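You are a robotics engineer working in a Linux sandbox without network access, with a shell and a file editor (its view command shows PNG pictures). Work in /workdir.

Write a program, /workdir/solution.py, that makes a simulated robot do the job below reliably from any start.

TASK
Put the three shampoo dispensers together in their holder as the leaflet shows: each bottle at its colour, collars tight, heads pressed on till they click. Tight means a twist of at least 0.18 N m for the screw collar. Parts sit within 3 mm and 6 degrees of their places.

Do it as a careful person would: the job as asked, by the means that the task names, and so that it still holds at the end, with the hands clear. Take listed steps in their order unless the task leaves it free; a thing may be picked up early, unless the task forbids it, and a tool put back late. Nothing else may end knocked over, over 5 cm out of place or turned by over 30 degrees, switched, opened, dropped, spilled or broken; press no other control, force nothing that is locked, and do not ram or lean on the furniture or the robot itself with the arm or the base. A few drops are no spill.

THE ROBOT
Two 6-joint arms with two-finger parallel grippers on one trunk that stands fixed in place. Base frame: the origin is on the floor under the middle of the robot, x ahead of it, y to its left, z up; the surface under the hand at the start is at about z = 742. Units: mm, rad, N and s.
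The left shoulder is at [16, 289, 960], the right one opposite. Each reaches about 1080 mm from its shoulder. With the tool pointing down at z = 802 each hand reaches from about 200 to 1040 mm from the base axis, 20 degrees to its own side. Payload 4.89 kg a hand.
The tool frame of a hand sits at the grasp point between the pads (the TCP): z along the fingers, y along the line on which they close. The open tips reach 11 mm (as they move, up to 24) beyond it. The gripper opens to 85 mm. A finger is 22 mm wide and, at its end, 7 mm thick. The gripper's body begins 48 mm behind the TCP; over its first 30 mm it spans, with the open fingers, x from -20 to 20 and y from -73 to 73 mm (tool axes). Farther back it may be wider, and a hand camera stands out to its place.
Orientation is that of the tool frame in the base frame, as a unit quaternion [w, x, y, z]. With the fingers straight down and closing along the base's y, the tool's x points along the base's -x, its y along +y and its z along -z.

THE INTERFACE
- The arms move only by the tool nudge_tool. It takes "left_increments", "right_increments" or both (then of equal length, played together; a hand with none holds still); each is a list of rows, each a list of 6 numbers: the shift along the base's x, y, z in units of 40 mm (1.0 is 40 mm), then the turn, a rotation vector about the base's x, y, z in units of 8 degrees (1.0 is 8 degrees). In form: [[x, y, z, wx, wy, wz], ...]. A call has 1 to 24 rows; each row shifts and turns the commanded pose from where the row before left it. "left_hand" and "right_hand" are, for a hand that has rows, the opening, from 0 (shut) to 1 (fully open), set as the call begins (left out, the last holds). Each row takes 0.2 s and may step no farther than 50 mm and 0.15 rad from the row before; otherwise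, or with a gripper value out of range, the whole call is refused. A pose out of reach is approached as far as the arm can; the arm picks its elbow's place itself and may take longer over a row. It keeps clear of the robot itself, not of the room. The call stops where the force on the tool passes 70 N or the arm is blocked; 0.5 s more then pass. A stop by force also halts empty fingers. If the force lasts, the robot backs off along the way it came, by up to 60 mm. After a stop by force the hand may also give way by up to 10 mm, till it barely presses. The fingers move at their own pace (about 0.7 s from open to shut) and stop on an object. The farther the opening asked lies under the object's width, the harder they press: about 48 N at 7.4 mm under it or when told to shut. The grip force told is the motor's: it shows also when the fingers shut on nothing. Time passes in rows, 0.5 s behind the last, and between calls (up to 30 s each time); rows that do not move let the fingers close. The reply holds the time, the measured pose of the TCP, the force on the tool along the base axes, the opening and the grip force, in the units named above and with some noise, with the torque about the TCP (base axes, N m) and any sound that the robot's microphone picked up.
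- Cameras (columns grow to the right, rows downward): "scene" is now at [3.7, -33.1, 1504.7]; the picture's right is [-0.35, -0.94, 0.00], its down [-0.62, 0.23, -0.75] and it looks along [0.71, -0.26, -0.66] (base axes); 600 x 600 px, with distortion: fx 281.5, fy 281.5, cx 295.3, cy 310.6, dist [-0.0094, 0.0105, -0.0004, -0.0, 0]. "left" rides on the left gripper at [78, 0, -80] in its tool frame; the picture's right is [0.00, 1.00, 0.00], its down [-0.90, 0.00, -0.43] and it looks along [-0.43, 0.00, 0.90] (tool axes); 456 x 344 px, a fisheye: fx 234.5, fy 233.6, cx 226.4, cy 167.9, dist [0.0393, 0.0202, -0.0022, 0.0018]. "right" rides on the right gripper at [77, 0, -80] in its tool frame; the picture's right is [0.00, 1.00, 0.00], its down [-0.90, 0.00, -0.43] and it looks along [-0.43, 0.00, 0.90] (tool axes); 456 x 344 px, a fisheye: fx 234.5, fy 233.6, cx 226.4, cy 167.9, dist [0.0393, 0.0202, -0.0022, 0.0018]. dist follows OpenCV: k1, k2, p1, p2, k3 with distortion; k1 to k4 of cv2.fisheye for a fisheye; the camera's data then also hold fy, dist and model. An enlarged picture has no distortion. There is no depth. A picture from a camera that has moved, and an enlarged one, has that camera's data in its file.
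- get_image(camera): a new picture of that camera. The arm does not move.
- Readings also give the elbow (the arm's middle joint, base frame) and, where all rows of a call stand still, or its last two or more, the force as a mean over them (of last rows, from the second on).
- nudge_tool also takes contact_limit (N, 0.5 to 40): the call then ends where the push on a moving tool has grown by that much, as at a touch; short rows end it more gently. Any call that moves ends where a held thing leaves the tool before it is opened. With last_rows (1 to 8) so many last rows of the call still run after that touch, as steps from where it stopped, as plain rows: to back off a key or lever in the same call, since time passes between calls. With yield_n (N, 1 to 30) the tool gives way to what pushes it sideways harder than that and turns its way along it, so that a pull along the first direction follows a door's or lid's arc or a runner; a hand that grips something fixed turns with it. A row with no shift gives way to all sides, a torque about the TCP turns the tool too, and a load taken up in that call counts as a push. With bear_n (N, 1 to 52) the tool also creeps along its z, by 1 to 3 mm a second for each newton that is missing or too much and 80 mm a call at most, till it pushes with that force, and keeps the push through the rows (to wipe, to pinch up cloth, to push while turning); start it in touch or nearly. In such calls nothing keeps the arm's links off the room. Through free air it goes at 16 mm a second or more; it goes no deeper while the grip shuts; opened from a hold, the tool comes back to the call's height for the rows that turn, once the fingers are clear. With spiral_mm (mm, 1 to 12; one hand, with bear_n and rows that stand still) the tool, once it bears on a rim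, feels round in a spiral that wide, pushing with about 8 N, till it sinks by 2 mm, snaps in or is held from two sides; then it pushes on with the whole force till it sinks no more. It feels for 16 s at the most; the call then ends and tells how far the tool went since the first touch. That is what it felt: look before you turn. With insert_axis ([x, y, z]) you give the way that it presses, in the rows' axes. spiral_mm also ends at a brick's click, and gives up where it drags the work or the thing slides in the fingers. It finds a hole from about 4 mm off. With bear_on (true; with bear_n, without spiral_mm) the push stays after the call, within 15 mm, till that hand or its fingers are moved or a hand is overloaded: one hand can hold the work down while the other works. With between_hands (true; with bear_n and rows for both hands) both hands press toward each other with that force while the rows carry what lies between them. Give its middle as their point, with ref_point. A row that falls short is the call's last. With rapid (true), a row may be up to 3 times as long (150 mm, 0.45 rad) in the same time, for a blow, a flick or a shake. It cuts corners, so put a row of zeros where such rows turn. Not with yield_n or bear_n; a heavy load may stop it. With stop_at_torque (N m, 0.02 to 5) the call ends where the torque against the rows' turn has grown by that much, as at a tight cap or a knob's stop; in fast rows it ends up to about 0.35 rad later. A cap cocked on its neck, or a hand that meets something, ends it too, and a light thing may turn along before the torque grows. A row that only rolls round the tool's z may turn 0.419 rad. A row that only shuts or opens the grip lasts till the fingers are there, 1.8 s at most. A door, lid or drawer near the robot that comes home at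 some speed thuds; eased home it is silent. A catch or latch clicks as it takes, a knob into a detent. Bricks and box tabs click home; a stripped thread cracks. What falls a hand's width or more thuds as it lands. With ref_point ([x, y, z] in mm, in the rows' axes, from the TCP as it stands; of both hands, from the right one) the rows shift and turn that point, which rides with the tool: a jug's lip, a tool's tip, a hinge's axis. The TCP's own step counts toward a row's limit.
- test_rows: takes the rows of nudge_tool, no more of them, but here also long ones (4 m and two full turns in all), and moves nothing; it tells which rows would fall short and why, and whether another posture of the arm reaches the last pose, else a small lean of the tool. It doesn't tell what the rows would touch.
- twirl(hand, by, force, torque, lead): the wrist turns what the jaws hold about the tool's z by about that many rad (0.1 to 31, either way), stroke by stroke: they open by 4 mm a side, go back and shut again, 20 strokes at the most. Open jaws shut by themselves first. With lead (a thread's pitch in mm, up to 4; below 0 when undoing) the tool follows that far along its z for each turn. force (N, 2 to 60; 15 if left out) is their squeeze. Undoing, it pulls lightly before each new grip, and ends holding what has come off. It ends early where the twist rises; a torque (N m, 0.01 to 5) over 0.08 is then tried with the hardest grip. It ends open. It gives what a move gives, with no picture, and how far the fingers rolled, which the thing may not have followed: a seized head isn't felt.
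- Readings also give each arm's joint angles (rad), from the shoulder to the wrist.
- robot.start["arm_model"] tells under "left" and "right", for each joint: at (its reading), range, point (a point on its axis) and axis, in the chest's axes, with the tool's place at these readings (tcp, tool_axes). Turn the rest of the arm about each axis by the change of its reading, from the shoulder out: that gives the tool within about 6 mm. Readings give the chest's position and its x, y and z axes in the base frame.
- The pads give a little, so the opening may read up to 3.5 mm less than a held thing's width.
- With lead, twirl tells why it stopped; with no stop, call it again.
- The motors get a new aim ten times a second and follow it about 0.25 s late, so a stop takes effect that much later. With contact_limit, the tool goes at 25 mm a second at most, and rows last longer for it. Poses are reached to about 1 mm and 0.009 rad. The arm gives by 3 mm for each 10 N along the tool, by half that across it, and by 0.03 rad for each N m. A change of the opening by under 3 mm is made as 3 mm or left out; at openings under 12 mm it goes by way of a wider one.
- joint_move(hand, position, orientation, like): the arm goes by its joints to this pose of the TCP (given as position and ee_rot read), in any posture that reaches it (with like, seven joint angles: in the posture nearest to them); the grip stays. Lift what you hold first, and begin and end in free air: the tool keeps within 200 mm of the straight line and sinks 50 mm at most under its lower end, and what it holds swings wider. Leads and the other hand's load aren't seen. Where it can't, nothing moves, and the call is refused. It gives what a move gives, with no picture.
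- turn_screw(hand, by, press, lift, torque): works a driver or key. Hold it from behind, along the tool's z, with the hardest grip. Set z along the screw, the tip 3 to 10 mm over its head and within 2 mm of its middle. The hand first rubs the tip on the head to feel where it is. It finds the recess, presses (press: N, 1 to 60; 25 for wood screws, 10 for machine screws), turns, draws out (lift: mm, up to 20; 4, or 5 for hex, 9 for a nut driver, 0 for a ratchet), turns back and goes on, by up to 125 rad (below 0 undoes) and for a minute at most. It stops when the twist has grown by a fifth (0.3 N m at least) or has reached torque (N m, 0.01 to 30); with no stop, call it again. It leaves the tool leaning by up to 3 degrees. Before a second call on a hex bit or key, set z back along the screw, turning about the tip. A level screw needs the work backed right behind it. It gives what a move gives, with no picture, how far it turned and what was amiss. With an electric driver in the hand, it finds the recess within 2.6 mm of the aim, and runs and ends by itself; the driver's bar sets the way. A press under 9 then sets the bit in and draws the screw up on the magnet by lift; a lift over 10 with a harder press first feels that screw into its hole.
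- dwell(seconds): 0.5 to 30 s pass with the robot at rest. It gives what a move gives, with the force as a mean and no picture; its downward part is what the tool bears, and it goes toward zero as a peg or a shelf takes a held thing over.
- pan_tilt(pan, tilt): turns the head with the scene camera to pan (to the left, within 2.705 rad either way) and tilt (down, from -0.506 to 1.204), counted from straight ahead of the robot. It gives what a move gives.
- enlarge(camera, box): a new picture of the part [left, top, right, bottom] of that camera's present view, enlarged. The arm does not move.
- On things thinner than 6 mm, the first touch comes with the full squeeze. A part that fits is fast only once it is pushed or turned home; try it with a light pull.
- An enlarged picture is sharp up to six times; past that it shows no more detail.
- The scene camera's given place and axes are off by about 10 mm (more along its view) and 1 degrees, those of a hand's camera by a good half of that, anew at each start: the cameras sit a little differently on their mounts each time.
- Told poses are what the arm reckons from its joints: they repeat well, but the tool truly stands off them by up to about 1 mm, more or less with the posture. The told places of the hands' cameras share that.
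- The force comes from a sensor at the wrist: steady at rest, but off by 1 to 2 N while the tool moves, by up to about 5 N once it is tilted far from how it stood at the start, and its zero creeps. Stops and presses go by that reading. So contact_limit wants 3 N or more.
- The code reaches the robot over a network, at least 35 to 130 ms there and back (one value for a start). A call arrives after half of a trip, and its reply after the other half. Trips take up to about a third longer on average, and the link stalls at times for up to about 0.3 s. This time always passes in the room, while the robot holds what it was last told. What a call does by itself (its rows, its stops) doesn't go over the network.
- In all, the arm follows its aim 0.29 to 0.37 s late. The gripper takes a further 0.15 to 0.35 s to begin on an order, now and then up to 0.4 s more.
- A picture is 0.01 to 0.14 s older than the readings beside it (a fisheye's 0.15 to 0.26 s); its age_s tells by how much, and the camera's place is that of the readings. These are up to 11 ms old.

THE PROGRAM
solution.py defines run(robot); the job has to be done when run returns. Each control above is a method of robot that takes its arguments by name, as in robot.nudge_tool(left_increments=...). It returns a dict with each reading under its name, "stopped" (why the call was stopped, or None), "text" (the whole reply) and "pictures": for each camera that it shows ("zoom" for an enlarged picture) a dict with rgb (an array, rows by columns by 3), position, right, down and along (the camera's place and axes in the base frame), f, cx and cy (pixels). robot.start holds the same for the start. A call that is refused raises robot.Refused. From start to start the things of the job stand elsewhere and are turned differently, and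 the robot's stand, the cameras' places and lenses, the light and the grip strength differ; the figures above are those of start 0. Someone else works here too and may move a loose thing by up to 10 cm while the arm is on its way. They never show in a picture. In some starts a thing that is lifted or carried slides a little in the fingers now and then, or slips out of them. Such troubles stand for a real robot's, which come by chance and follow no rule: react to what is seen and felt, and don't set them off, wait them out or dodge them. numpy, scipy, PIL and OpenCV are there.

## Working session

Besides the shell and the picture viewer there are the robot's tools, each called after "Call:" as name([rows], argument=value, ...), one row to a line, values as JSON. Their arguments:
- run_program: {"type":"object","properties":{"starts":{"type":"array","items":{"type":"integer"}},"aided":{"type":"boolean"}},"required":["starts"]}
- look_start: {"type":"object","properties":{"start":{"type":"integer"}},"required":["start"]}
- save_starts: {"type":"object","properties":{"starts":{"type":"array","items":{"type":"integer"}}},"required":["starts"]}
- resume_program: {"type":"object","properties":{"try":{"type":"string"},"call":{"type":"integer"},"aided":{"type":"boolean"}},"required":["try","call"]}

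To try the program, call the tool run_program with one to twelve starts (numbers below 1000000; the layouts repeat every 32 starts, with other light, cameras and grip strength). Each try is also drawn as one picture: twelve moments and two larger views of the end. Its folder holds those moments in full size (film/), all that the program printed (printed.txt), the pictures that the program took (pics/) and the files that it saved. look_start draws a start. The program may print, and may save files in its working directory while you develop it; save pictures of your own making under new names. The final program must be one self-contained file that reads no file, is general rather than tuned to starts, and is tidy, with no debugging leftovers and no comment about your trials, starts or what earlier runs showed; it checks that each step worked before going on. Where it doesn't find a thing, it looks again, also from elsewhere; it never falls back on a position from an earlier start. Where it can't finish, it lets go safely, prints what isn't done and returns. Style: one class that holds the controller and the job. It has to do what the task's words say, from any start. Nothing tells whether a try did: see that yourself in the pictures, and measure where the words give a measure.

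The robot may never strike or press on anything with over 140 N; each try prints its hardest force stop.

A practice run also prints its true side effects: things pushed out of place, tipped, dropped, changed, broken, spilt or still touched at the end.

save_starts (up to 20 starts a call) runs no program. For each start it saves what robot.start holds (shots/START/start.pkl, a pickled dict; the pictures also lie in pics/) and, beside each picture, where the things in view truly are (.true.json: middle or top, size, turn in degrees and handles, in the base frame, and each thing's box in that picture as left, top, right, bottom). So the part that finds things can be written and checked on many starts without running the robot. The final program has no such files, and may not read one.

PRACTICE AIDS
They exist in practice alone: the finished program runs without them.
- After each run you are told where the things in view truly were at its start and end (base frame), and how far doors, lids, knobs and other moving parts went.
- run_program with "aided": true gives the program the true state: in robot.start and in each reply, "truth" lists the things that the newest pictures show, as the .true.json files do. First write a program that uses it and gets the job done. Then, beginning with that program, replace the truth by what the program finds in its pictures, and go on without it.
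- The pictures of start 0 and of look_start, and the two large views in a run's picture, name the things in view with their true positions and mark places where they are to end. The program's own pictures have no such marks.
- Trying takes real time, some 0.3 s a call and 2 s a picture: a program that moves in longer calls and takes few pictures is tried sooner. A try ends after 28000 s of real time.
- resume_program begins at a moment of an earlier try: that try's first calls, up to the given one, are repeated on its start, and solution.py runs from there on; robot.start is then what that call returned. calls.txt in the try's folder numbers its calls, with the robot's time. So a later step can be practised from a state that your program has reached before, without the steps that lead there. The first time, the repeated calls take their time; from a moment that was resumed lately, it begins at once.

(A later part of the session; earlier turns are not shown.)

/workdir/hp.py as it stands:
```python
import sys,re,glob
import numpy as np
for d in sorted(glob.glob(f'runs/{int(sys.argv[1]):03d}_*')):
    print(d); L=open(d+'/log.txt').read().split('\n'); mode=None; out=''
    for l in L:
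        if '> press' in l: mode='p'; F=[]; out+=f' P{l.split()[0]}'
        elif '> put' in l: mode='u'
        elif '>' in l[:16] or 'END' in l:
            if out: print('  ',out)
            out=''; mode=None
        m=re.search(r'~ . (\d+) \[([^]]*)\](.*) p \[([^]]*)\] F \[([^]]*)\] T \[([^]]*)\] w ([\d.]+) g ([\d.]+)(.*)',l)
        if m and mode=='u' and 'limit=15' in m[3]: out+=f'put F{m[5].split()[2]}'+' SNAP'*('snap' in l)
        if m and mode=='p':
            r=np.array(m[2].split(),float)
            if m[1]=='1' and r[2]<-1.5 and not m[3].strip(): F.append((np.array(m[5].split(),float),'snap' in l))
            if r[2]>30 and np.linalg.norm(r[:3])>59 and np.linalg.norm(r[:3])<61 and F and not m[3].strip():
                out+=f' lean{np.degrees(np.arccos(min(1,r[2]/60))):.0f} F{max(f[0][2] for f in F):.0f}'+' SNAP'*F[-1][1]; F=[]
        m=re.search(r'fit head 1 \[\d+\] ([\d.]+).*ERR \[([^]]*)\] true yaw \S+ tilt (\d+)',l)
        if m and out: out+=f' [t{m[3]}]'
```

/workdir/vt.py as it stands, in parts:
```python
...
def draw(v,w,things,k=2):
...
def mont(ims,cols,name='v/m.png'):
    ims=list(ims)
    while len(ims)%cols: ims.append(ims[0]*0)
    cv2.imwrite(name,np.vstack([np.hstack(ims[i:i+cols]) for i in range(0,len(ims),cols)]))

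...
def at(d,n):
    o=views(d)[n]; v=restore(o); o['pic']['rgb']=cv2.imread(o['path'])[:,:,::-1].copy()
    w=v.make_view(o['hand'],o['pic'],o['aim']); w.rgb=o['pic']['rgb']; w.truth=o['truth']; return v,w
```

Call:
run_program(starts=[65,66,69,74,78,79,81,86,90,44,52,55], aided=true)

```text
start 65: the program ran to its end; ended at 939 s after 517 calls; force stops 0; side effects: none; picture: runs/024_start65/film.png
truly, at the start (base frame, mm): bottle holder middle [903.0, 106.0, 752.0], turned 109.0 degrees; pink pump bottle middle [889.0, -146.0, 798.0], turned 108.0 degrees; dip pump middle [752.0, 299.0, 808.0], turned 103.0 degrees; blue pump bottle middle [959.0, -242.0, 798.0], turned 97.0 degrees; dip pump middle [734.0, 372.0, 808.0], turned 103.0 degrees; yellow pump bottle middle [1041.0, -114.0, 798.0], turned 113.0 degrees; dip pump middle [717.0, 445.0, 808.0], turned 103.0 degrees; screw collar middle [834.0, 319.0, 745.0], turned -77.0 degrees; pump head middle [918.0, 339.0, 747.0], turned 103.0 degrees; screw collar middle [817.0, 392.0, 745.0], turned -77.0 degrees; pump head middle [901.0, 412.0, 747.0], turned 103.0 degrees; screw collar middle [800.0, 465.0, 745.0], turned -77.0 degrees; pump head middle [883.0, 485.0, 747.0], turned 103.0 degrees; dispenser leaflet middle [623.0, 54.0, 864.0], turned 103.0 degrees; pink ribbon drawer middle [499.0, -523.0, 1029.0], slid to 0.0 (shut 0.0, open 117.0); pump tray middle [812.0, 391.0, 761.0], turned 103.0 degrees
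truly, at the end (base frame, mm): bottle holder middle [903.0, 106.0, 752.0], turned 109.0 degrees; pink pump bottle middle [930.0, 28.0, 804.0], turned 108.0 degrees; dip pump middle [903.0, 105.0, 826.0], turned 108.0 degrees; blue pump bottle middle [903.0, 106.0, 804.0], turned 107.0 degrees; dip pump middle [930.0, 27.0, 826.0], turned 110.0 degrees; yellow pump bottle middle [877.0, 183.0, 804.0], turned -163.0 degrees; dip pump middle [877.0, 183.0, 826.0], turned 101.0 degrees; screw collar middle [877.0, 183.0, 862.0], turned -83.0 degrees; pump head middle [913.0, 109.0, 895.0], turned 109.0 degrees; screw collar middle [930.0, 28.0, 862.0], turned -68.0 degrees; pump head middle [940.0, 31.0, 896.0], turned 109.0 degrees; screw collar middle [903.0, 106.0, 862.0], turned -83.0 degrees; pump head middle [888.0, 187.0, 895.0], turned 109.0 degrees
truly, parts that move: pink ribbon drawer slides from 0 (shut) to 117 (open) mm: 0 at the start, 0 to 0 on the way, 0 at the end

start 66: the program ran to its end; ended at 1172 s after 699 calls; force stops 0; side effects: none; picture: runs/024_start66/film.png
truly, at the start (base frame, mm): bottle holder middle [792.0, -215.0, 768.0], turned 87.0 degrees; pink pump bottle middle [678.0, -448.0, 814.0], turned 81.0 degrees; dip pump middle [745.0, 2.0, 824.0], turned 80.0 degrees; blue pump bottle middle [697.0, -566.0, 814.0], turned 70.0 degrees; dip pump middle [759.0, 76.0, 824.0], turned 80.0 degrees; yellow pump bottle middle [828.0, -488.0, 814.0], turned 86.0 degrees; dip pump middle [772.0, 150.0, 824.0], turned 80.0 degrees; screw collar middle [829.0, -13.0, 761.0], turned -100.0 degrees; pump head middle [913.0, -28.0, 763.0], turned 80.0 degrees; screw collar middle [843.0, 61.0, 761.0],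 turned -100.0 degrees; pump head middle [927.0, 45.0, 763.0], turned 80.0 degrees; screw collar middle [856.0, 135.0, 761.0], turned -100.0 degrees; pump head middle [940.0, 119.0, 763.0], turned 80.0 degrees; dispenser leaflet middle [528.0, -176.0, 880.0], turned 80.0 degrees; pump tray middle [838.0, 62.0, 777.0], turned 80.0 degrees; bottle tray middle [749.0, -521.0, 755.0], turned 77.0 degrees
truly, at the end (base frame, mm): bottle holder middle [792.0, -215.0, 768.0], turned 87.0 degrees; pink pump bottle middle [788.0, -298.0, 820.0], turned 87.0 degrees; dip pump middle [789.0, -298.0, 842.0], turned 81.0 degrees; blue pump bottle middle [793.0, -215.0, 820.0], turned 86.0 degrees; dip pump middle [797.0, -133.0, 842.0], turned 75.0 degrees; yellow pump bottle middle [797.0, -133.0, 820.0], turned 85.0 degrees; dip pump middle [793.0, -215.0, 842.0], turned 90.0 degrees; screw collar middle [788.0, -298.0, 878.0], turned -49.0 degrees; pump head middle [804.0, -216.0, 911.0], turned 88.0 degrees; screw collar middle [793.0, -215.0, 878.0], turned -127.0 degrees; pump head middle [807.0, -133.0, 911.0], turned 86.0 degrees; screw collar middle [797.0, -133.0, 878.0], turned -115.0 degrees; pump head middle [800.0, -298.0, 911.0], turned 86.0 degrees

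start 69: the program ran to its end; ended at 1042 s after 599 calls; force stops 0; side effects: none; picture: runs/024_start69/film.png
truly, at the start (base frame, mm): bottle holder middle [869.0, 19.0, 760.0], turned -122.0 degrees; pink pump bottle middle [919.0, 289.0, 806.0], turned -84.0 degrees; dip pump middle [934.0, -202.0, 816.0], turned -93.0 degrees; blue pump bottle middle [870.0, 397.0, 806.0], turned -95.0 degrees; dip pump middle [931.0, -277.0, 816.0], turned -93.0 degrees; yellow pump bottle middle [763.0, 289.0, 806.0], turned -79.0 degrees; dip pump middle [927.0, -351.0, 816.0], turned -93.0 degrees; screw collar middle [849.0, -198.0, 753.0], turned 87.0 degrees; pump head middle [764.0, -193.0, 755.0], turned -93.0 degrees; screw collar middle [846.0, -272.0, 753.0], turned 87.0 degrees; pump head middle [760.0, -268.0, 755.0], turned -93.0 degrees; screw collar middle [842.0, -347.0, 753.0], turned 87.0 degrees; pump head middle [757.0, -343.0, 755.0], turned -93.0 degrees; pump tray middle [851.0, -273.0, 769.0], turned -93.0 degrees; bottle tray middle [832.0, 341.0, 747.0], turned -88.0 degrees
truly, at the end (base frame, mm): bottle holder middle [869.0, 19.0, 760.0], turned -122.0 degrees; pink pump bottle middle [912.0, 89.0, 812.0], turned -123.0 degrees; blue pump bottle middle [869.0, 19.0, 812.0], turned -123.0 degrees; yellow pump bottle middle [826.0, -51.0, 812.0], turned -123.0 degrees; dip pump middle [913.0, 90.0, 834.0], turned -113.0 degrees; screw collar middle [826.0, -51.0, 870.0], turned 74.0 degrees; pump head middle [817.0, -45.0, 904.0], turned -121.0 degrees; screw collar middle [869.0, 19.0, 870.0], turned 76.0 degrees; pump head middle [903.0, 95.0, 903.0], turned -121.0 degrees; screw collar middle [912.0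, 89.0, 870.0], turned 74.0 degrees; pump head middle [860.0, 25.0, 903.0], turned -122.0 degrees
Trying again: the pump cannot be made out in the fingers.
Trying again: the pump cannot be made out in the fingers.

start 74: the program ran to its end; ended at 1014 s after 560 calls; force stops 0; side effects: none; picture: runs/024_start74/film.png
truly, at the start (base frame, mm): bottle holder middle [856.0, -38.0, 758.0], turned 93.0 degrees; pink pump bottle middle [782.0, -299.0, 804.0], turned 94.0 degrees; dip pump middle [750.0, 171.0, 814.0], turned 92.0 degrees; blue pump bottle middle [827.0, -410.0, 804.0], turned 83.0 degrees; dip pump middle [747.0, 246.0, 814.0], turned 92.0 degrees; yellow pump bottle middle [937.0, -305.0, 804.0], turned 99.0 degrees; dip pump middle [743.0, 321.0, 814.0], turned 92.0 degrees; screw collar middle [835.0, 174.0, 751.0], turned -88.0 degrees; pump head middle [920.0, 178.0, 753.0], turned 92.0 degrees; screw collar middle [832.0, 249.0, 751.0], turned -88.0 degrees; pump head middle [917.0, 253.0, 753.0], turned 92.0 degrees; screw collar middle [828.0, 324.0, 751.0], turned -88.0 degrees; pump head middle [914.0, 328.0, 753.0], turned 92.0 degrees; dispenser leaflet middle [578.0, -52.0, 871.0], turned 92.0 degrees; pump tray middle [827.0, 249.0, 768.0], turned 92.0 degrees; bottle tray middle [867.0, -355.0, 745.0], turned 90.0 degrees
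truly, at the end (base frame, mm): bottle holder middle [856.0, -38.0, 758.0], turned 93.0 degrees; pink pump bottle middle [861.0, -120.0, 810.0], turned 92.0 degrees; dip pump middle [856.0, -38.0, 832.0], turned 93.0 degrees; blue pump bottle middle [856.0, -38.0, 810.0], turned 91.0 degrees; dip pump middle [861.0, -120.0, 832.0], turned 87.0 degrees; yellow pump bottle middle [852.0, 43.0, 810.0], turned 92.0 degrees; dip pump middle [852.0, 43.0, 832.0], turned 97.0 degrees; screw collar middle [852.0, 43.0, 868.0], turned -97.0 degrees; pump head middle [872.0, -119.0, 902.0], turned 93.0 degrees; screw collar middle [861.0, -120.0, 868.0], turned -95.0 degrees; pump head middle [862.0, 44.0, 902.0], turned 93.0 degrees; screw collar middle [856.0, -38.0, 868.0], turned -95.0 degrees; pump head middle [866.0, -37.0, 902.0], turned 94.0 degrees
Trying again: a head is not where it was.
Trying again: a head is not where it was.

start 78: the program ran to its end; ended at 1037 s after 572 calls; force stops 0; side effects: none; picture: runs/024_start78/film.png
truly, at the start (base frame, mm): bottle holder middle [873.0, 51.0, 766.0], turned -85.0 degrees; pink pump bottle middle [930.0, 333.0, 812.0], turned -83.0 degrees; dip pump middle [922.0, -152.0, 822.0], turned -91.0 degrees; blue pump bottle middle [879.0, 441.0, 812.0], turned -94.0 degrees; dip pump middle [920.0, -227.0, 822.0], turned -91.0 degrees; yellow pump bottle middle [775.0, 330.0, 812.0], turned -78.0 degrees; dip pump middle [918.0, -302.0, 822.0], turned -91.0 degrees; screw collar middle [837.0, -150.0, 759.0], turned 89.0 degrees; pump head middle [751.0, -148.0, 761.0], turned -91.0 degrees; screw collar middle [835.0, -225.0, 759.0], turned 89.0 degrees; pump head middle [749.0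, -223.0, 761.0], turned -91.0 degrees; screw collar middle [833.0, -300.0, 759.0], turned 89.0 degrees; pump head middle [747.0, -298.0, 761.0], turned -91.0 degrees; bottle tray middle [842.0, 384.0, 753.0], turned -87.0 degrees; pump tray middle [840.0, -225.0, 776.0], turned -91.0 degrees
truly, at the end (base frame, mm): bottle holder middle [873.0, 51.0, 766.0], turned -85.0 degrees; pink pump bottle middle [867.0, 133.0, 818.0], turned -87.0 degrees; dip pump middle [874.0, 52.0, 840.0], turned -93.0 degrees; blue pump bottle middle [874.0, 51.0, 818.0], turned -86.0 degrees; dip pump middle [867.0, 134.0, 840.0], turned -88.0 degrees; yellow pump bottle middle [880.0, -30.0, 818.0], turned -87.0 degrees; dip pump middle [881.0, -31.0, 840.0], turned -89.0 degrees; screw collar middle [880.0, -30.0, 876.0], turned 81.0 degrees; pump head middle [863.0, 51.0, 910.0], turned -85.0 degrees; screw collar middle [874.0, 51.0, 876.0], turned 84.0 degrees; pump head middle [870.0, -32.0, 910.0], turned -85.0 degrees; screw collar middle [867.0, 133.0, 876.0], turned 82.0 degrees; pump head middle [856.0, 133.0, 910.0], turned -85.0 degrees

start 79: the program ran to its end; ended at 1017 s after 594 calls; force stops 0; side effects: none; picture: runs/024_start79/film.png
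truly, at the start (base frame, mm): bottle holder middle [879.0, -66.0, 751.0], turned 88.0 degrees; pink pump bottle middle [827.0, -294.0, 797.0], turned 89.0 degrees; dip pump middle [794.0, 166.0, 807.0], turned 89.0 degrees; blue pump bottle middle [862.0, -408.0, 797.0], turned 78.0 degrees; dip pump middle [796.0, 241.0, 807.0], turned 89.0 degrees; yellow pump bottle middle [981.0, -314.0, 797.0], turned 94.0 degrees; dip pump middle [798.0, 316.0, 807.0], turned 89.0 degrees; screw collar middle [879.0, 164.0, 744.0], turned -91.0 degrees; pump head middle [965.0, 162.0, 746.0], turned 89.0 degrees; screw collar middle [881.0, 239.0, 744.0], turned -91.0 degrees; pump head middle [967.0, 237.0, 746.0], turned 89.0 degrees; screw collar middle [883.0, 314.0, 744.0], turned -91.0 degrees; pump head middle [969.0, 312.0, 746.0], turned 89.0 degrees; dispenser leaflet middle [604.0, -49.0, 863.0], turned 90.0 degrees; pink ribbon drawer middle [349.0, -582.0, 1028.0], slid to 0.0 (shut 0.0, open 117.0)
truly, at the end (base frame, mm): bottle holder middle [880.0, -66.0, 751.0], turned 88.0 degrees; pink pump bottle middle [877.0, -149.0, 803.0], turned 87.0 degrees; dip pump middle [880.0, -67.0, 825.0], turned 89.0 degrees; blue pump bottle middle [880.0, -67.0, 803.0], turned 88.0 degrees; dip pump middle [878.0, -149.0, 825.0], turned 85.0 degrees; yellow pump bottle middle [882.0, 15.0, 803.0], turned 86.0 degrees; dip pump middle [882.0, 16.0, 825.0], turned 84.0 degrees; screw collar middle [877.0, -149.0, 861.0], turned -73.0 degrees; pump head middle [891.0, -67.0, 895.0], turned 89.0 degrees; screw collar middle [882.0, 15.0, 861.0], turned -106.0 degrees; pump head middle [893.0, 16.0, 894.0], turned 88.0 degrees; screw collar middle [880.0, -67.0, 861.0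], turned -104.0 degrees; pump head middle [888.0, -149.0, 894.0], turned 89.0 degrees
truly, parts that move: pink ribbon drawer slides from 0 (shut) to 117 (open) mm: 0 at the start, 0 to 0 on the way, 0 at the end

start 81: the program ran to its end; ended at 1081 s after 575 calls; force stops 0; side effects: none; picture: runs/024_start81/film.png
truly, at the start (base frame, mm): bottle holder middle [842.0, -80.0, 759.0], turned 97.0 degrees; pink pump bottle middle [740.0, -321.0, 805.0], turned 94.0 degrees; dip pump middle [754.0, 150.0, 815.0], turned 89.0 degrees; blue pump bottle middle [785.0, -431.0, 805.0], turned 83.0 degrees; dip pump middle [756.0, 225.0, 815.0], turned 89.0 degrees; yellow pump bottle middle [895.0, -326.0, 805.0], turned 99.0 degrees; dip pump middle [758.0, 300.0, 815.0], turned 89.0 degrees; screw collar middle [839.0, 148.0, 752.0], turned -91.0 degrees; pump head middle [925.0, 145.0, 754.0], turned 89.0 degrees; screw collar middle [841.0, 222.0, 752.0], turned -91.0 degrees; pump head middle [927.0, 220.0, 754.0], turned 89.0 degrees; screw collar middle [843.0, 297.0, 752.0], turned -91.0 degrees; pump head middle [929.0, 295.0, 754.0], turned 89.0 degrees; dispenser leaflet middle [566.0, -35.0, 871.0], turned 88.0 degrees; pump tray middle [836.0, 223.0, 768.0], turned 89.0 degrees
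truly, at the end (base frame, mm): bottle holder middle [842.0, -80.0, 759.0], turned 97.0 degrees; pink pump bottle middle [852.0, -162.0, 811.0], turned 95.0 degrees; dip pump middle [843.0, -81.0, 833.0], turned 96.0 degrees; blue pump bottle middle [843.0, -80.0, 811.0], turned 97.0 degrees; dip pump middle [853.0, -161.0, 833.0], turned 94.0 degrees; yellow pump bottle middle [832.0, 1.0, 811.0], turned 96.0 degrees; dip pump middle [832.0, 1.0, 833.0], turned 94.0 degrees; screw collar middle [832.0, 2.0, 869.0], turned -110.0 degrees; pump head middle [843.0, 2.0, 902.0], turned 97.0 degrees; screw collar middle [843.0, -80.0, 869.0], turned -109.0 degrees; pump head middle [853.0, -80.0, 902.0], turned 97.0 degrees; screw collar middle [852.0, -162.0, 869.0], turned -93.0 degrees; pump head middle [864.0, -160.0, 902.0], turned 97.0 degrees

start 86: the program ran to its end; ended at 1034 s after 519 calls; force stops 0; side effects: none; picture: runs/024_start86/film.png
truly, at the start (base frame, mm): bottle holder middle [805.0, 19.0, 766.0], turned -105.0 degrees; pink pump bottle middle [908.0, 265.0, 812.0], turned -81.0 degrees; dip pump middle [922.0, -183.0, 822.0], turned -84.0 degrees; blue pump bottle middle [853.0, 371.0, 812.0], turned -92.0 degrees; dip pump middle [929.0, -258.0, 822.0], turned -84.0 degrees; yellow pump bottle middle [753.0, 256.0, 812.0], turned -76.0 degrees; dip pump middle [936.0, -332.0, 822.0], turned -84.0 degrees; screw collar middle [837.0, -191.0, 759.0], turned 96.0 degrees; pump head middle [752.0, -199.0, 761.0], turned -84.0 degrees; screw collar middle [844.0, -266.0, 759.0], turned 96.0 degrees; pump head middle [759.0, -274.0, 761.0], turned -84.0 degrees; screw collar middle [852.0, -340.0, 759.0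], turned 96.0 degrees; pump head middle [766.0, -349.0, 761.0], turned -84.0 degrees; pump tray middle [849.0, -265.0, 776.0], turned -84.0 degrees
truly, at the end (base frame, mm): bottle holder middle [805.0, 19.0, 766.0], turned -105.0 degrees; pink pump bottle middle [827.0, 99.0, 818.0], turned -107.0 degrees; blue pump bottle middle [805.0, 19.0, 818.0], turned -107.0 degrees; yellow pump bottle middle [783.0, -60.0, 818.0], turned -107.0 degrees; dip pump middle [805.0, 19.0, 840.0], turned -87.0 degrees; screw collar middle [805.0, 19.0, 876.0], turned 82.0 degrees; pump head middle [794.0, 22.0, 910.0], turned -105.0 degrees; screw collar middle [783.0, -60.0, 876.0], turned 85.0 degrees; pump head middle [773.0, -57.0, 910.0], turned -105.0 degrees; screw collar middle [827.0, 99.0, 876.0], turned 83.0 degrees; pump head middle [816.0, 102.0, 910.0], turned -105.0 degrees
Trying again: a pump is not where it was.

start 90: the program ran to its end; ended at 1057 s after 576 calls; force stops 0; side effects: none; picture: runs/024_start90/film.png
truly, at the start (base frame, mm): bottle holder middle [892.0, -23.0, 751.0], turned -116.0 degrees; pink pump bottle middle [989.0, 229.0, 797.0], turned -97.0 degrees; dip pump middle [898.0, -244.0, 807.0], turned -103.0 degrees; blue pump bottle middle [966.0, 345.0, 797.0], turned -108.0 degrees; dip pump middle [881.0, -317.0, 807.0], turned -103.0 degrees; yellow pump bottle middle [838.0, 263.0, 797.0], turned -92.0 degrees; dip pump middle [864.0, -390.0, 807.0], turned -103.0 degrees; screw collar middle [815.0, -225.0, 744.0], turned 77.0 degrees; pump head middle [732.0, -205.0, 746.0], turned -103.0 degrees; screw collar middle [798.0, -298.0, 744.0], turned 77.0 degrees; pump head middle [715.0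, -278.0, 746.0], turned -103.0 degrees; screw collar middle [781.0, -371.0, 744.0], turned 77.0 degrees; pump head middle [697.0, -351.0, 746.0], turned -103.0 degrees
truly, at the end (base frame, mm): bottle holder middle [892.0, -23.0, 751.0], turned -116.0 degrees; pink pump bottle middle [928.0, 51.0, 803.0], turned -117.0 degrees; blue pump bottle middle [892.0, -23.0, 803.0], turned -118.0 degrees; dip pump middle [928.0, 51.0, 825.0], turned -103.0 degrees; yellow pump bottle middle [855.0, -96.0, 803.0], turned -118.0 degrees; dip pump middle [892.0, -23.0, 825.0], turned -105.0 degrees; screw collar middle [855.0, -96.0, 861.0], turned 72.0 degrees; pump head middle [883.0, -18.0, 894.0], turned -116.0 degrees; screw collar middle [892.0, -23.0, 861.0], turned 71.0 degrees; pump head middle [918.0, 55.0, 894.0], turned -116.0 degrees; screw collar middle [928.0, 51.0, 861.0], turned 72.0 degrees; pump head middle [846.0, -92.0, 894.0], turned -116.0 degrees

start 44: the program ran to its end; ended at 930 s after 511 calls; force stops 0; side effects: none; picture: runs/024_start44/film.png
truly, at the start (base frame, mm): bottle holder middle [809.0, -65.0, 769.0], turned 81.0 degrees; pink pump bottle middle [755.0, -325.0, 815.0], turned 103.0 degrees; dip pump middle [729.0, 153.0, 825.0], turned 92.0 degrees; blue pump bottle middle [817.0, -426.0, 815.0], turned 92.0 degrees; dip pump middle [727.0, 227.0, 825.0], turned 92.0 degrees; yellow pump bottle middle [908.0, -304.0, 815.0], turned 108.0 degrees; dip pump middle [724.0, 302.0, 825.0], turned 92.0 degrees; screw collar middle [814.0, 155.0, 762.0], turned -88.0 degrees; pump head middle [900.0, 158.0, 764.0], turned 92.0 degrees; screw collar middle [812.0, 230.0, 762.0], turned -88.0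 degrees; pump head middle [897.0, 233.0, 764.0], turned 92.0 degrees; screw collar middle [809.0, 305.0, 762.0], turned -88.0 degrees; pump head middle [895.0, 308.0, 764.0], turned 92.0 degrees; dispenser leaflet middle [543.0, -57.0, 882.0], turned 94.0 degrees; pump tray middle [807.0, 230.0, 779.0], turned 92.0 degrees
truly, at the end (base frame, mm): bottle holder middle [809.0, -65.0, 769.0], turned 81.0 degrees; pink pump bottle middle [796.0, -147.0, 821.0], turned 79.0 degrees; dip pump middle [809.0, -66.0, 843.0], turned 97.0 degrees; blue pump bottle middle [809.0, -66.0, 821.0], turned 80.0 degrees; dip pump middle [796.0, -146.0, 843.0], turned 94.0 degrees; yellow pump bottle middle [821.0, 16.0, 821.0], turned 79.0 degrees; dip pump middle [821.0, 16.0, 843.0], turned 96.0 degrees; screw collar middle [809.0, -66.0, 879.0], turned -93.0 degrees; pump head middle [831.0, 14.0, 913.0], turned 81.0 degrees; screw collar middle [821.0, 16.0, 879.0], turned -93.0 degrees; pump head middle [819.0, -68.0, 913.0], turned 81.0 degrees; screw collar middle [796.0, -147.0, 879.0], turned -93.0 degrees; pump head middle [807.0, -148.0, 914.0], turned 81.0 degrees

start 52: the program ran to its end; ended at 835 s after 448 calls; force stops 0; side effects: none; picture: runs/024_start52/film.png
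truly, at the start (base frame, mm): bottle holder middle [812.0, 4.0, 766.0], turned -73.0 degrees; pink pump bottle middle [875.0, 251.0, 812.0], turned -86.0 degrees; dip pump middle [918.0, -207.0, 822.0], turned -89.0 degrees; blue pump bottle middle [829.0, 361.0, 812.0], turned -97.0 degrees; dip pump middle [920.0, -282.0, 822.0], turned -89.0 degrees; yellow pump bottle middle [720.0, 255.0, 812.0], turned -81.0 degrees; dip pump middle [922.0, -357.0, 822.0], turned -89.0 degrees; screw collar middle [833.0, -209.0, 759.0], turned 91.0 degrees; pump head middle [747.0, -211.0, 761.0], turned -89.0 degrees; screw collar middle [835.0, -284.0, 759.0], turned 91.0 degrees; pump head middle [749.0, -286.0, 761.0], turned -89.0 degrees; screw collar middle [837.0, -359.0, 759.0], turned 91.0 degrees; pump head middle [751.0, -361.0, 761.0], turned -89.0 degrees; bottle tray middle [789.0, 306.0, 753.0], turned -90.0 degrees
truly, at the end (base frame, mm): bottle holder middle [812.0, 4.0, 766.0], turned -73.0 degrees; pink pump bottle middle [788.0, 82.0, 818.0], turned -74.0 degrees; dip pump middle [788.0, 82.0, 840.0], turned -93.0 degrees; blue pump bottle middle [812.0, 4.0, 818.0], turned -75.0 degrees; dip pump middle [812.0, 4.0, 840.0], turned -79.0 degrees; yellow pump bottle middle [836.0, -75.0, 818.0], turned -74.0 degrees; dip pump middle [836.0, -75.0, 840.0], turned -89.0 degrees; screw collar middle [836.0, -75.0, 876.0], turned 82.0 degrees; pump head middle [778.0, 79.0, 909.0], turned -73.0 degrees; screw collar middle [812.0, 4.0, 876.0], turned 82.0 degrees; pump head middle [826.0, -78.0, 909.0], turned -73.0 degrees; screw collar middle [788.0, 82.0, 876.0], turned 83.0 degrees; pump head middle [801.0, 1.0, 910.0], turned -73.0 degrees

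start 55: the program ran to its end; ended at 958 s after 471 calls; force stops 0; side effects: none; picture: runs/024_start55/film.png
truly, at the start (base frame, mm): bottle holder middle [821.0, -11.0, 769.0], turned 81.0 degrees; pink pump bottle middle [787.0, -259.0, 815.0], turned 96.0 degrees; dip pump middle [741.0, 195.0, 825.0], turned 95.0 degrees; blue pump bottle middle [836.0, -367.0, 815.0], turned 85.0 degrees; dip pump middle [735.0, 270.0, 825.0], turned 95.0 degrees; yellow pump bottle middle [942.0, -258.0, 815.0], turned 101.0 degrees; dip pump middle [729.0, 344.0, 825.0], turned 95.0 degrees; screw collar middle [825.0, 202.0, 762.0], turned -85.0 degrees; pump head middle [911.0, 209.0, 764.0], turned 95.0 degrees; screw collar middle [819.0, 276.0, 762.0], turned -85.0 degrees; pump head middle [905.0, 283.0, 764.0], turned 95.0 degrees; screw collar middle [813.0, 351.0, 762.0], turned -85.0 degrees; pump head middle [899.0, 358.0, 764.0], turned 95.0 degrees; dispenser leaflet middle [577.0, -34.0, 882.0], turned 95.0 degrees; pump tray middle [814.0, 276.0, 778.0], turned 95.0 degrees; bottle tray middle [874.0, -311.0, 756.0], turned 92.0 degrees
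truly, at the end (base frame, mm): bottle holder middle [821.0, -11.0, 769.0], turned 81.0 degrees; pink pump bottle middle [810.0, -92.0, 821.0], turned 82.0 degrees; dip pump middle [822.0, -12.0, 843.0], turned 100.0 degrees; blue pump bottle middle [822.0, -11.0, 821.0], turned 80.0 degrees; dip pump middle [809.0, -92.0, 843.0], turned 100.0 degrees; yellow pump bottle middle [833.0, 70.0, 821.0], turned 80.0 degrees; dip pump middle [834.0, 70.0, 843.0], turned 91.0 degrees; screw collar middle [833.0, 70.0, 879.0], turned -89.0 degrees; pump head middle [844.0, 69.0, 912.0], turned 81.0 degrees; screw collar middle [822.0, -11.0, 879.0], turned -90.0 degrees; pump head middle [820.0, -94.0, 913.0], turned 81.0 degrees; screw collar middle [810.0, -92.0, 879.0], turned -87.0 degrees; pump head middle [832.0, -13.0, 913.0], turned 81.0 degrees
truly, parts that move: pink ribbon drawer slides from 0 (shut) to 117 (open) mm: 0 at the start, 0 to 0 on the way, 0 at the end
```

```bash
cd /workdir; ./tr 24; python hp.py 24 | grep -v "^runs" | tr -s ' ' | tr '\n' ';' | sed 's/put //g; s/lean/L/g'
```

```text
44: 511 END [1402s cpu 97];
52: 448 END [1256s cpu 90];
55: 471 END [1473s cpu 95];
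65: 517 END [1424s cpu 100];
66: 699 END [1807s cpu 128];
69: 127 the pump cannot be made out in the fingers;599 END [1543s cpu 111];
74: 465 a head is not where it was;560 END [1541s cpu 107];
78: 572 END [1525s cpu 106];
79: 594 END [1581s cpu 110];
81: 575 END [1641s cpu 105];
86: 139 a pump is not where it was;519 END [1469s cpu 103];
90: 576 END [1543s cpu 103];
 F11. [t1] P403 [t1] L12 F33 [t0]; F12.3 [t0] P441 [t0] L12 F31 [t2]; F12.1 [t1] P480 [t1] L0 F31 [t1]; F10.7 [t1] P342 [t1] L12 F33 [t2]; F12.2 [t0] P383 [t0] L0 F30 [t0]; F10.9 [t1] P419 [t1] L0 F31 [t1]; F12.9 [t1] P360 [t1] L12 F31 [t1]; F0.8 [t1] P402 [t1] L12 F32 [t1]; F13.8 [t1] P440 [t1] L0 F32 [t1]; F11.3 [t1] P408 [t1] L25 F30 [t2]; F10.2 [t4] P450 [t4] L12 F30 [t1]; F12.9 [t0] P488 [t0] L0 F32 [t1]; F12.9 [t0] P589 [t0] L35 F33 [t3]; F11.9 [t0] P629 [t0] L25 F32 [t1]; F11.1 [t1] P669 [t1] L11 F31 [t2]; F12.7 [t0] P494 [t0] L12 F32 [t1]; F10.7 [t1] P532 [t1] L24 F32 [t1]; F12.9 [t1] P571 [t1] L0 F31 [t0]; F10.9 [t0] P425 [t0] L25 F31 [t1]; F11.7 [t0]; P467 [t0] L11 F34 [t1]; F11.6 [t0]; P527 [t0] L12 F30 [t1]; F11.4 [t0] P462 [t0] L25 F31 [t1]; F8.8 [t1] P501 [t1] L25 F32 [t2]; F10.4 [t1] P540 [t1] L12 F32 [t1]; F9.3 [t0] P484 [t0] L25 F36 SNAP [t3]; F8.2 [t0] P524 [t0] L25 F30 [t2]; F9.6 [t0] P564 [t0] L12 F31 [t1]; F13.6 [t0] P467 [t0] L12 F33 [t2]; F9.7 [t1] P507 [t1] L25 F34 [t2]; F11.2 [t0] P547 [t0] L12 F34 [t1]; F13.4 [t1] P414 [t1] L12 F33 [t1]; F11.4 [t1] P454 [t1] L0 F31 [t1]; F12.5 [t0] P491 [t0] L0 F31 [t0]; F11.7 [t1] P465 [t1] L25 F31 [t2]; F11.2 [t1] P504 [t1] L25 F31 [t1]; F11.2 [t1] P543 [t1] L25 F30 [t1];
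```

```bash
cd /workdir && export OMP_NUM_THREADS=1 OPENBLAS_NUM_THREADS=1; W=170 ./lg 24 69 119 134; echo; W=170 ./lg 24 74 462 467; W=170 ./lg 24 74 522 525; echo; W=170 ./lg 24 86 135 143; python - <<'E'
from vt import *
ims=[]
for d,n in (('runs/024_start69',127),('runs/024_start74',465),('runs/024_start86',139)):
    v,w=at(d,n); ims.append(cv2.resize(draw(v,w,v.parts,2),(600,600)))
mont(ims,3)
E
```

```text
 119 246 ~ r 23 [503.6 -123.1 -553.6 58.3 33.5 -93.3] _hand=26 p [911.2 -409 921.4] F [-1.7 -1.4 3] T [-0.28, -0.03, -0.17] w 25.9 g 0.0 
 120 246 fit pump 1 [120] 0.74 share 0.84 moved [-0.4 -0.2 0.5] [-0 0.1 -0.3] [927.1 -351.1 816.3] yaw -0.4 tilt 0.0 ERR [0.1 -0.1 0.3] true yaw -93.0 tilt 0
 121 247 ~ r 1 [2 7.7 -5.3 0.2 0.2 -0.4] p [913.3 -401.6 916] F [-2 -2.3 2.5] T [-0.08, -0.06, -0.13] w 25.9 g 0.1 
 122 250 ~ r 4 [10.8 39.8 -28.6 0.2 0.2 0.1] contact_limit=8 p [924.1 -361.3 887.5] F [-2.4 -2.7 3.1] T [-0.12, -0.08, -0.17] w 25.9 g 0.0 
 123 250 fit pump 1 [123] 0.82 share 0.63 moved [0.4 -0 0] [0 0 -0] [927.5 -351.1 816.3] yaw -0.5 tilt 0.0 ERR [0.5 -0.1 0.3] true yaw -93.0 tilt 0
 124 252 ~ r 1 [0 0 0 0 0 0] _hand=4 p [924.1 -361.4 887.5] F [-2.2 -2.4 3.3] T [-0.18, -0.06, -0.16] w 11.5 g 27.9 
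 125 254 ~ r 7 [0 0 72 0 0 0] p [923.9 -361.4 959.1] F [-2.5 -1.4 2.2] T [-0.14, -0.09, -0.24] w 11.5 g 28.0 
 125 254 > put pink [336s cpu 39]
 126 257 ~ r 14 [-84.9 366.4 70 0 0.1 13.8] p [839.1 4.6 1029.3] F [-2.5 -1.6 2.8] T [-0.22, -0.19, -0.29] w 11.5 g 28.2 
 127 257 fit pump 1 [127] 0.34 share 0.10 moved [0 -0 0] [0 0 -0] [839.4 15.4 958.1] yaw 13.4 tilt 0.0 ERR [0.4 0.4 0.1] true yaw -79.0 tilt 0
 127 257 fit pump 1 [127] 0.34 share 0.10 moved [0 -0 0] [-0 0 -0] [839.4 15.4 958.1] yaw 13.4 tilt 0.0 ERR [0.4 0.4 0.1] true yaw -79.0 tilt 0
 127 257 !! TROUBLE the pump cannot be made out in the fingers
 127 257 > install [341s cpu 40]
 127 257 > put blue [341s cpu 40]
 128 260 ~ r 4 [-43.1 -69.4 -0.2 0 -0 -0] p [796.3 -63.9 1029.3] F [-2.6 -1.7 2.5] T [-0.21, -0.07, -0.17] w 11.5 g 26.8 
 129 260 fit pump 1 [129] 0.27 share 0.10 moved [0 -0 0] [0 -0 -0] [796.6 -53.1 958.1] yaw 13.4 tilt 0.0 ERR [0.6 0.9 0.1] true yaw -79.0 tilt 0
 129 260 fit pump 1 [129] 0.41 share 0.10 moved [0 0 0] [0 -0 -0] [796.6 -53.1 958.1] yaw 13.4 tilt 0.0 ERR [0.6 0.9 0.1] true yaw -79.0 tilt 0
 129 260 !! TROUBLE the pump cannot be made out in the fingers
 129 260 > install [345s cpu 42]
 129 260 > put pink [346s cpu 42]
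 130 264 ~ r 9 [129.4 42.2 -0.2 -0.2 -1.2 -30] p [925.4 -22.1 1029.3] F [-1.4 -1.6 3.9] T [-0.24, 0.15, -0.04] w 11.5 g 28.3 
 131 264 fit pump 1 [131] 0.32 share 0.10 moved [0 -0 0] [0 -0 0] [931.1 -12.6 958.1] yaw -16.7 tilt 0.2 ERR [0.1 0.4 0.1] true yaw -109.0 tilt 0
 131 264 fit pump 1 [131] 0.47 share 0.10 moved [0 -0 0] [0 0 0] [931.1 -12.6 958.1] yaw -16.7 tilt 0.2 ERR [0.1 0.4 0.1] true yaw -109.0 tilt 0
 132 264 fit holder 5 [132] 0.69 share 0.02 moved [-1 1 -0] [-0 -0 0.1] [867.9 19.4 757.9] yaw -121.5 tilt 0.0 ERR [-1.1 0.4 -2.1] true yaw -122.0 tilt 0
 132 264 fit bottle 1 [132] 0.71 share 0.66 moved [-0 0 0] [-0 0 -0.5] [910.7 89.4 809.9] yaw -31.4 tilt 0.0 ERR [-0.3 0.4 -2.1] true yaw -121.0 tilt 0
 133 269 ~ r 5 [-20.3 102.3 -0.2 -0.2 -0 0.2] p [905.5 80.4 1028.8] F [-1.1 -1.2 3.1] T [-0.13, 0.15, 0.01] w 11.5 g 28.1 
 134 270 ~ r 2 [-0.4 -0.2 -8.7 0.2 0.2 -0.1] contact_limit=6 p [905.3 79.6 1020.3] F [-0.8 -1.3 4] T [-0.3, 0.22, 0.02] w 11.5 g 27.7 

 462 842 ~ l 10 [0 0 -19 0 0 0] contact_limit=15 p [853.7 -37.1 927.1] F [-1.1 0.7 11.7] T [0.05, 0.01, 0.03] w 24.8 g 42.0 
 463 843 ~ l 1 [0 0 0 0 0 0] _hand=37 p [853.6 -37.1 927.1] F [-0 -0.3 0.3] T [0.05, 0.03, 0.02] w 36.8 g 0.0 
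 464 845 ~ l 7 [-13 1.6 58.5 0 0 0] p [841.2 -35.4 978.6] F [-0.1 -0.1 -0.3] T [0.02, 0.02, 0.02] w 36.8 g 0.1 
 465 845 fit head 1 [465] 0.29 share 1.00 moved [0 0 0] [0 0 0] [856.5 -37.4 908.4] yaw 3.0 tilt 0.0 ERR [0 0.1 0.4] true yaw 93.0 tilt 0
 465 845 !! TROUBLE a head is not where it was
 465 845 > hunt head [1304s cpu 90]
 466 850 ~ l 19 [15.1 137.6 -0.4 -48.5 49.7 88.4] _hand=85 p [856 102.5 978] F [-0.9 -1.4 -0.1] T [0.17, -0.07, 0.05] w 84.8 g 0.2 
 467 850 fit head 1 [467] 0.76 share 1.00 moved [-1.5 0.5 6.4] [-0 -0.2 -0.2] [855 -37 908.9] yaw 2.9 tilt 0.2 ERR [-1.5 0.6 0.9] true yaw 93.0 tilt 0
 467 850 > press head [1308s cpu 90]
 522 942 ~ l 1 [0 0 0 0 0 0] _hand=37 p [849.2 44.5 928.8] F [-0.1 0 0] T [0.03, 0.03, 0.02] w 36.8 g 0.0 
 523 944 ~ l 7 [-12.8 2.2 58.6 0 0 0] p [835.8 46.2 979.8] F [0 -0.1 -0.7] T [0.04, -0.01, 0.01] w 36.8 g 0.1 
 524 944 fit head 1 [524] 0.42 share 1.00 moved [0 0 0] [0 0 0] [851.6 43.9 908.8] yaw 3.0 tilt 0.0 ERR [0.1 0.4 -0.2] true yaw 93.0 tilt 0
 524 944 !! TROUBLE a head is not where it was
 524 944 > hunt head [1448s cpu 100]
 525 950 ~ l 24 [5.9 7.2 43.8 -32.8 17.3 143.3] _hand=85 p [841.5 53.4 1023.9] F [-0.4 -0.3 -0.8] T [0.05, -0.06, 0.02] w 85.2 g 0.0 

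 135 299 ~ r 2 [-0 -0.6 1.3 0 0 0] p [911.7 -54.9 793.7] F [-0.4 1.4 0.7] T [-0.26, -0.09, 0.02] w 12.2 g 32.0 
 136 301 ~ r 3 [0 0 -21.5 0 0 0] contact_limit=6 p [911.9 -54.7 772.4] F [-1.1 1.5 2.6] T [-0.24, -0.09, 0.0] w 12.2 g 32.0 
 137 302 ~ r 1 [0 0 0 0 0 0] _hand=24 p [911.9 -54.9 772.1] F [-0.6 1.6 1.6] T [-0.26, -0.13, -0.01] w 24.3 g 0.1 
 138 304 ~ r 7 [0.2 -38.3 46.2 0 0 0] p [911.7 -93.7 818.3] F [-0.9 1.5 0.7] T [-0.22, -0.14, -0.03] w 24.3 g 0.0 
 139 304 fit pump 1 [139] 0.24 share 1.00 moved [0 0 0] [0 0 0] [911.5 16.9 755.9] yaw -18.0 tilt 85.0 ERR [-4.5 0.9 -0.1] true yaw -179.0 tilt 85
 139 304 !! TROUBLE a pump is not where it was
 139 304 > hunt pump [360s cpu 44]
 140 307 ~ r 7 [-52.7 18.6 188.3 -4.8 0.8 -30.6] _hand=85 p [858.9 -74.7 1006.9] F [-1.3 1.2 1.5] T [-0.25, -0.09, -0.1] w 85.1 g 0.0 
 141 307 fit pump 1 [141] 0.30 share 0.53 moved [0 0 0] [0 0 0] [827.5 97.3 840.1] yaw 164.3 tilt 0.0 ERR [-88.5 81.3 84.1] true yaw -179.0 tilt 85
 141 307 fit pump 1 [141] 0.42 share 0.61 moved [0 0 0] [0 0 0] [805.3 18.4 840.1] yaw 164.3 tilt 0.0 ERR [22.3 78.4 0.1] true yaw -86.0 tilt 0
 141 307 detect pump [141] .78 .60 .39 .36 [916.7 17.3 750.8] yaw -109.6 tilt 85.2 ERR [0.7 1.3 -5.2] true yaw -179.0 tilt 85
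 142 315 ~ r 22 [-451.6 -211.3 468.4 -50.1 -11.7 112.1] p [407.2 -286.2 1474.7] F [-0.6 -0.6 -0] T [0.08, -0.06, 0.02] w 85.1 g 0.1 
 143 320 ~ l 21 [509.2 -164.1 -513.7 -35.1 27 84.3] _hand=85 p [916.1 122 961.6] F [0.9 -1.3 0.6] T [0.15, 0.0, -0.03] w 85.1 g 0.1 
```

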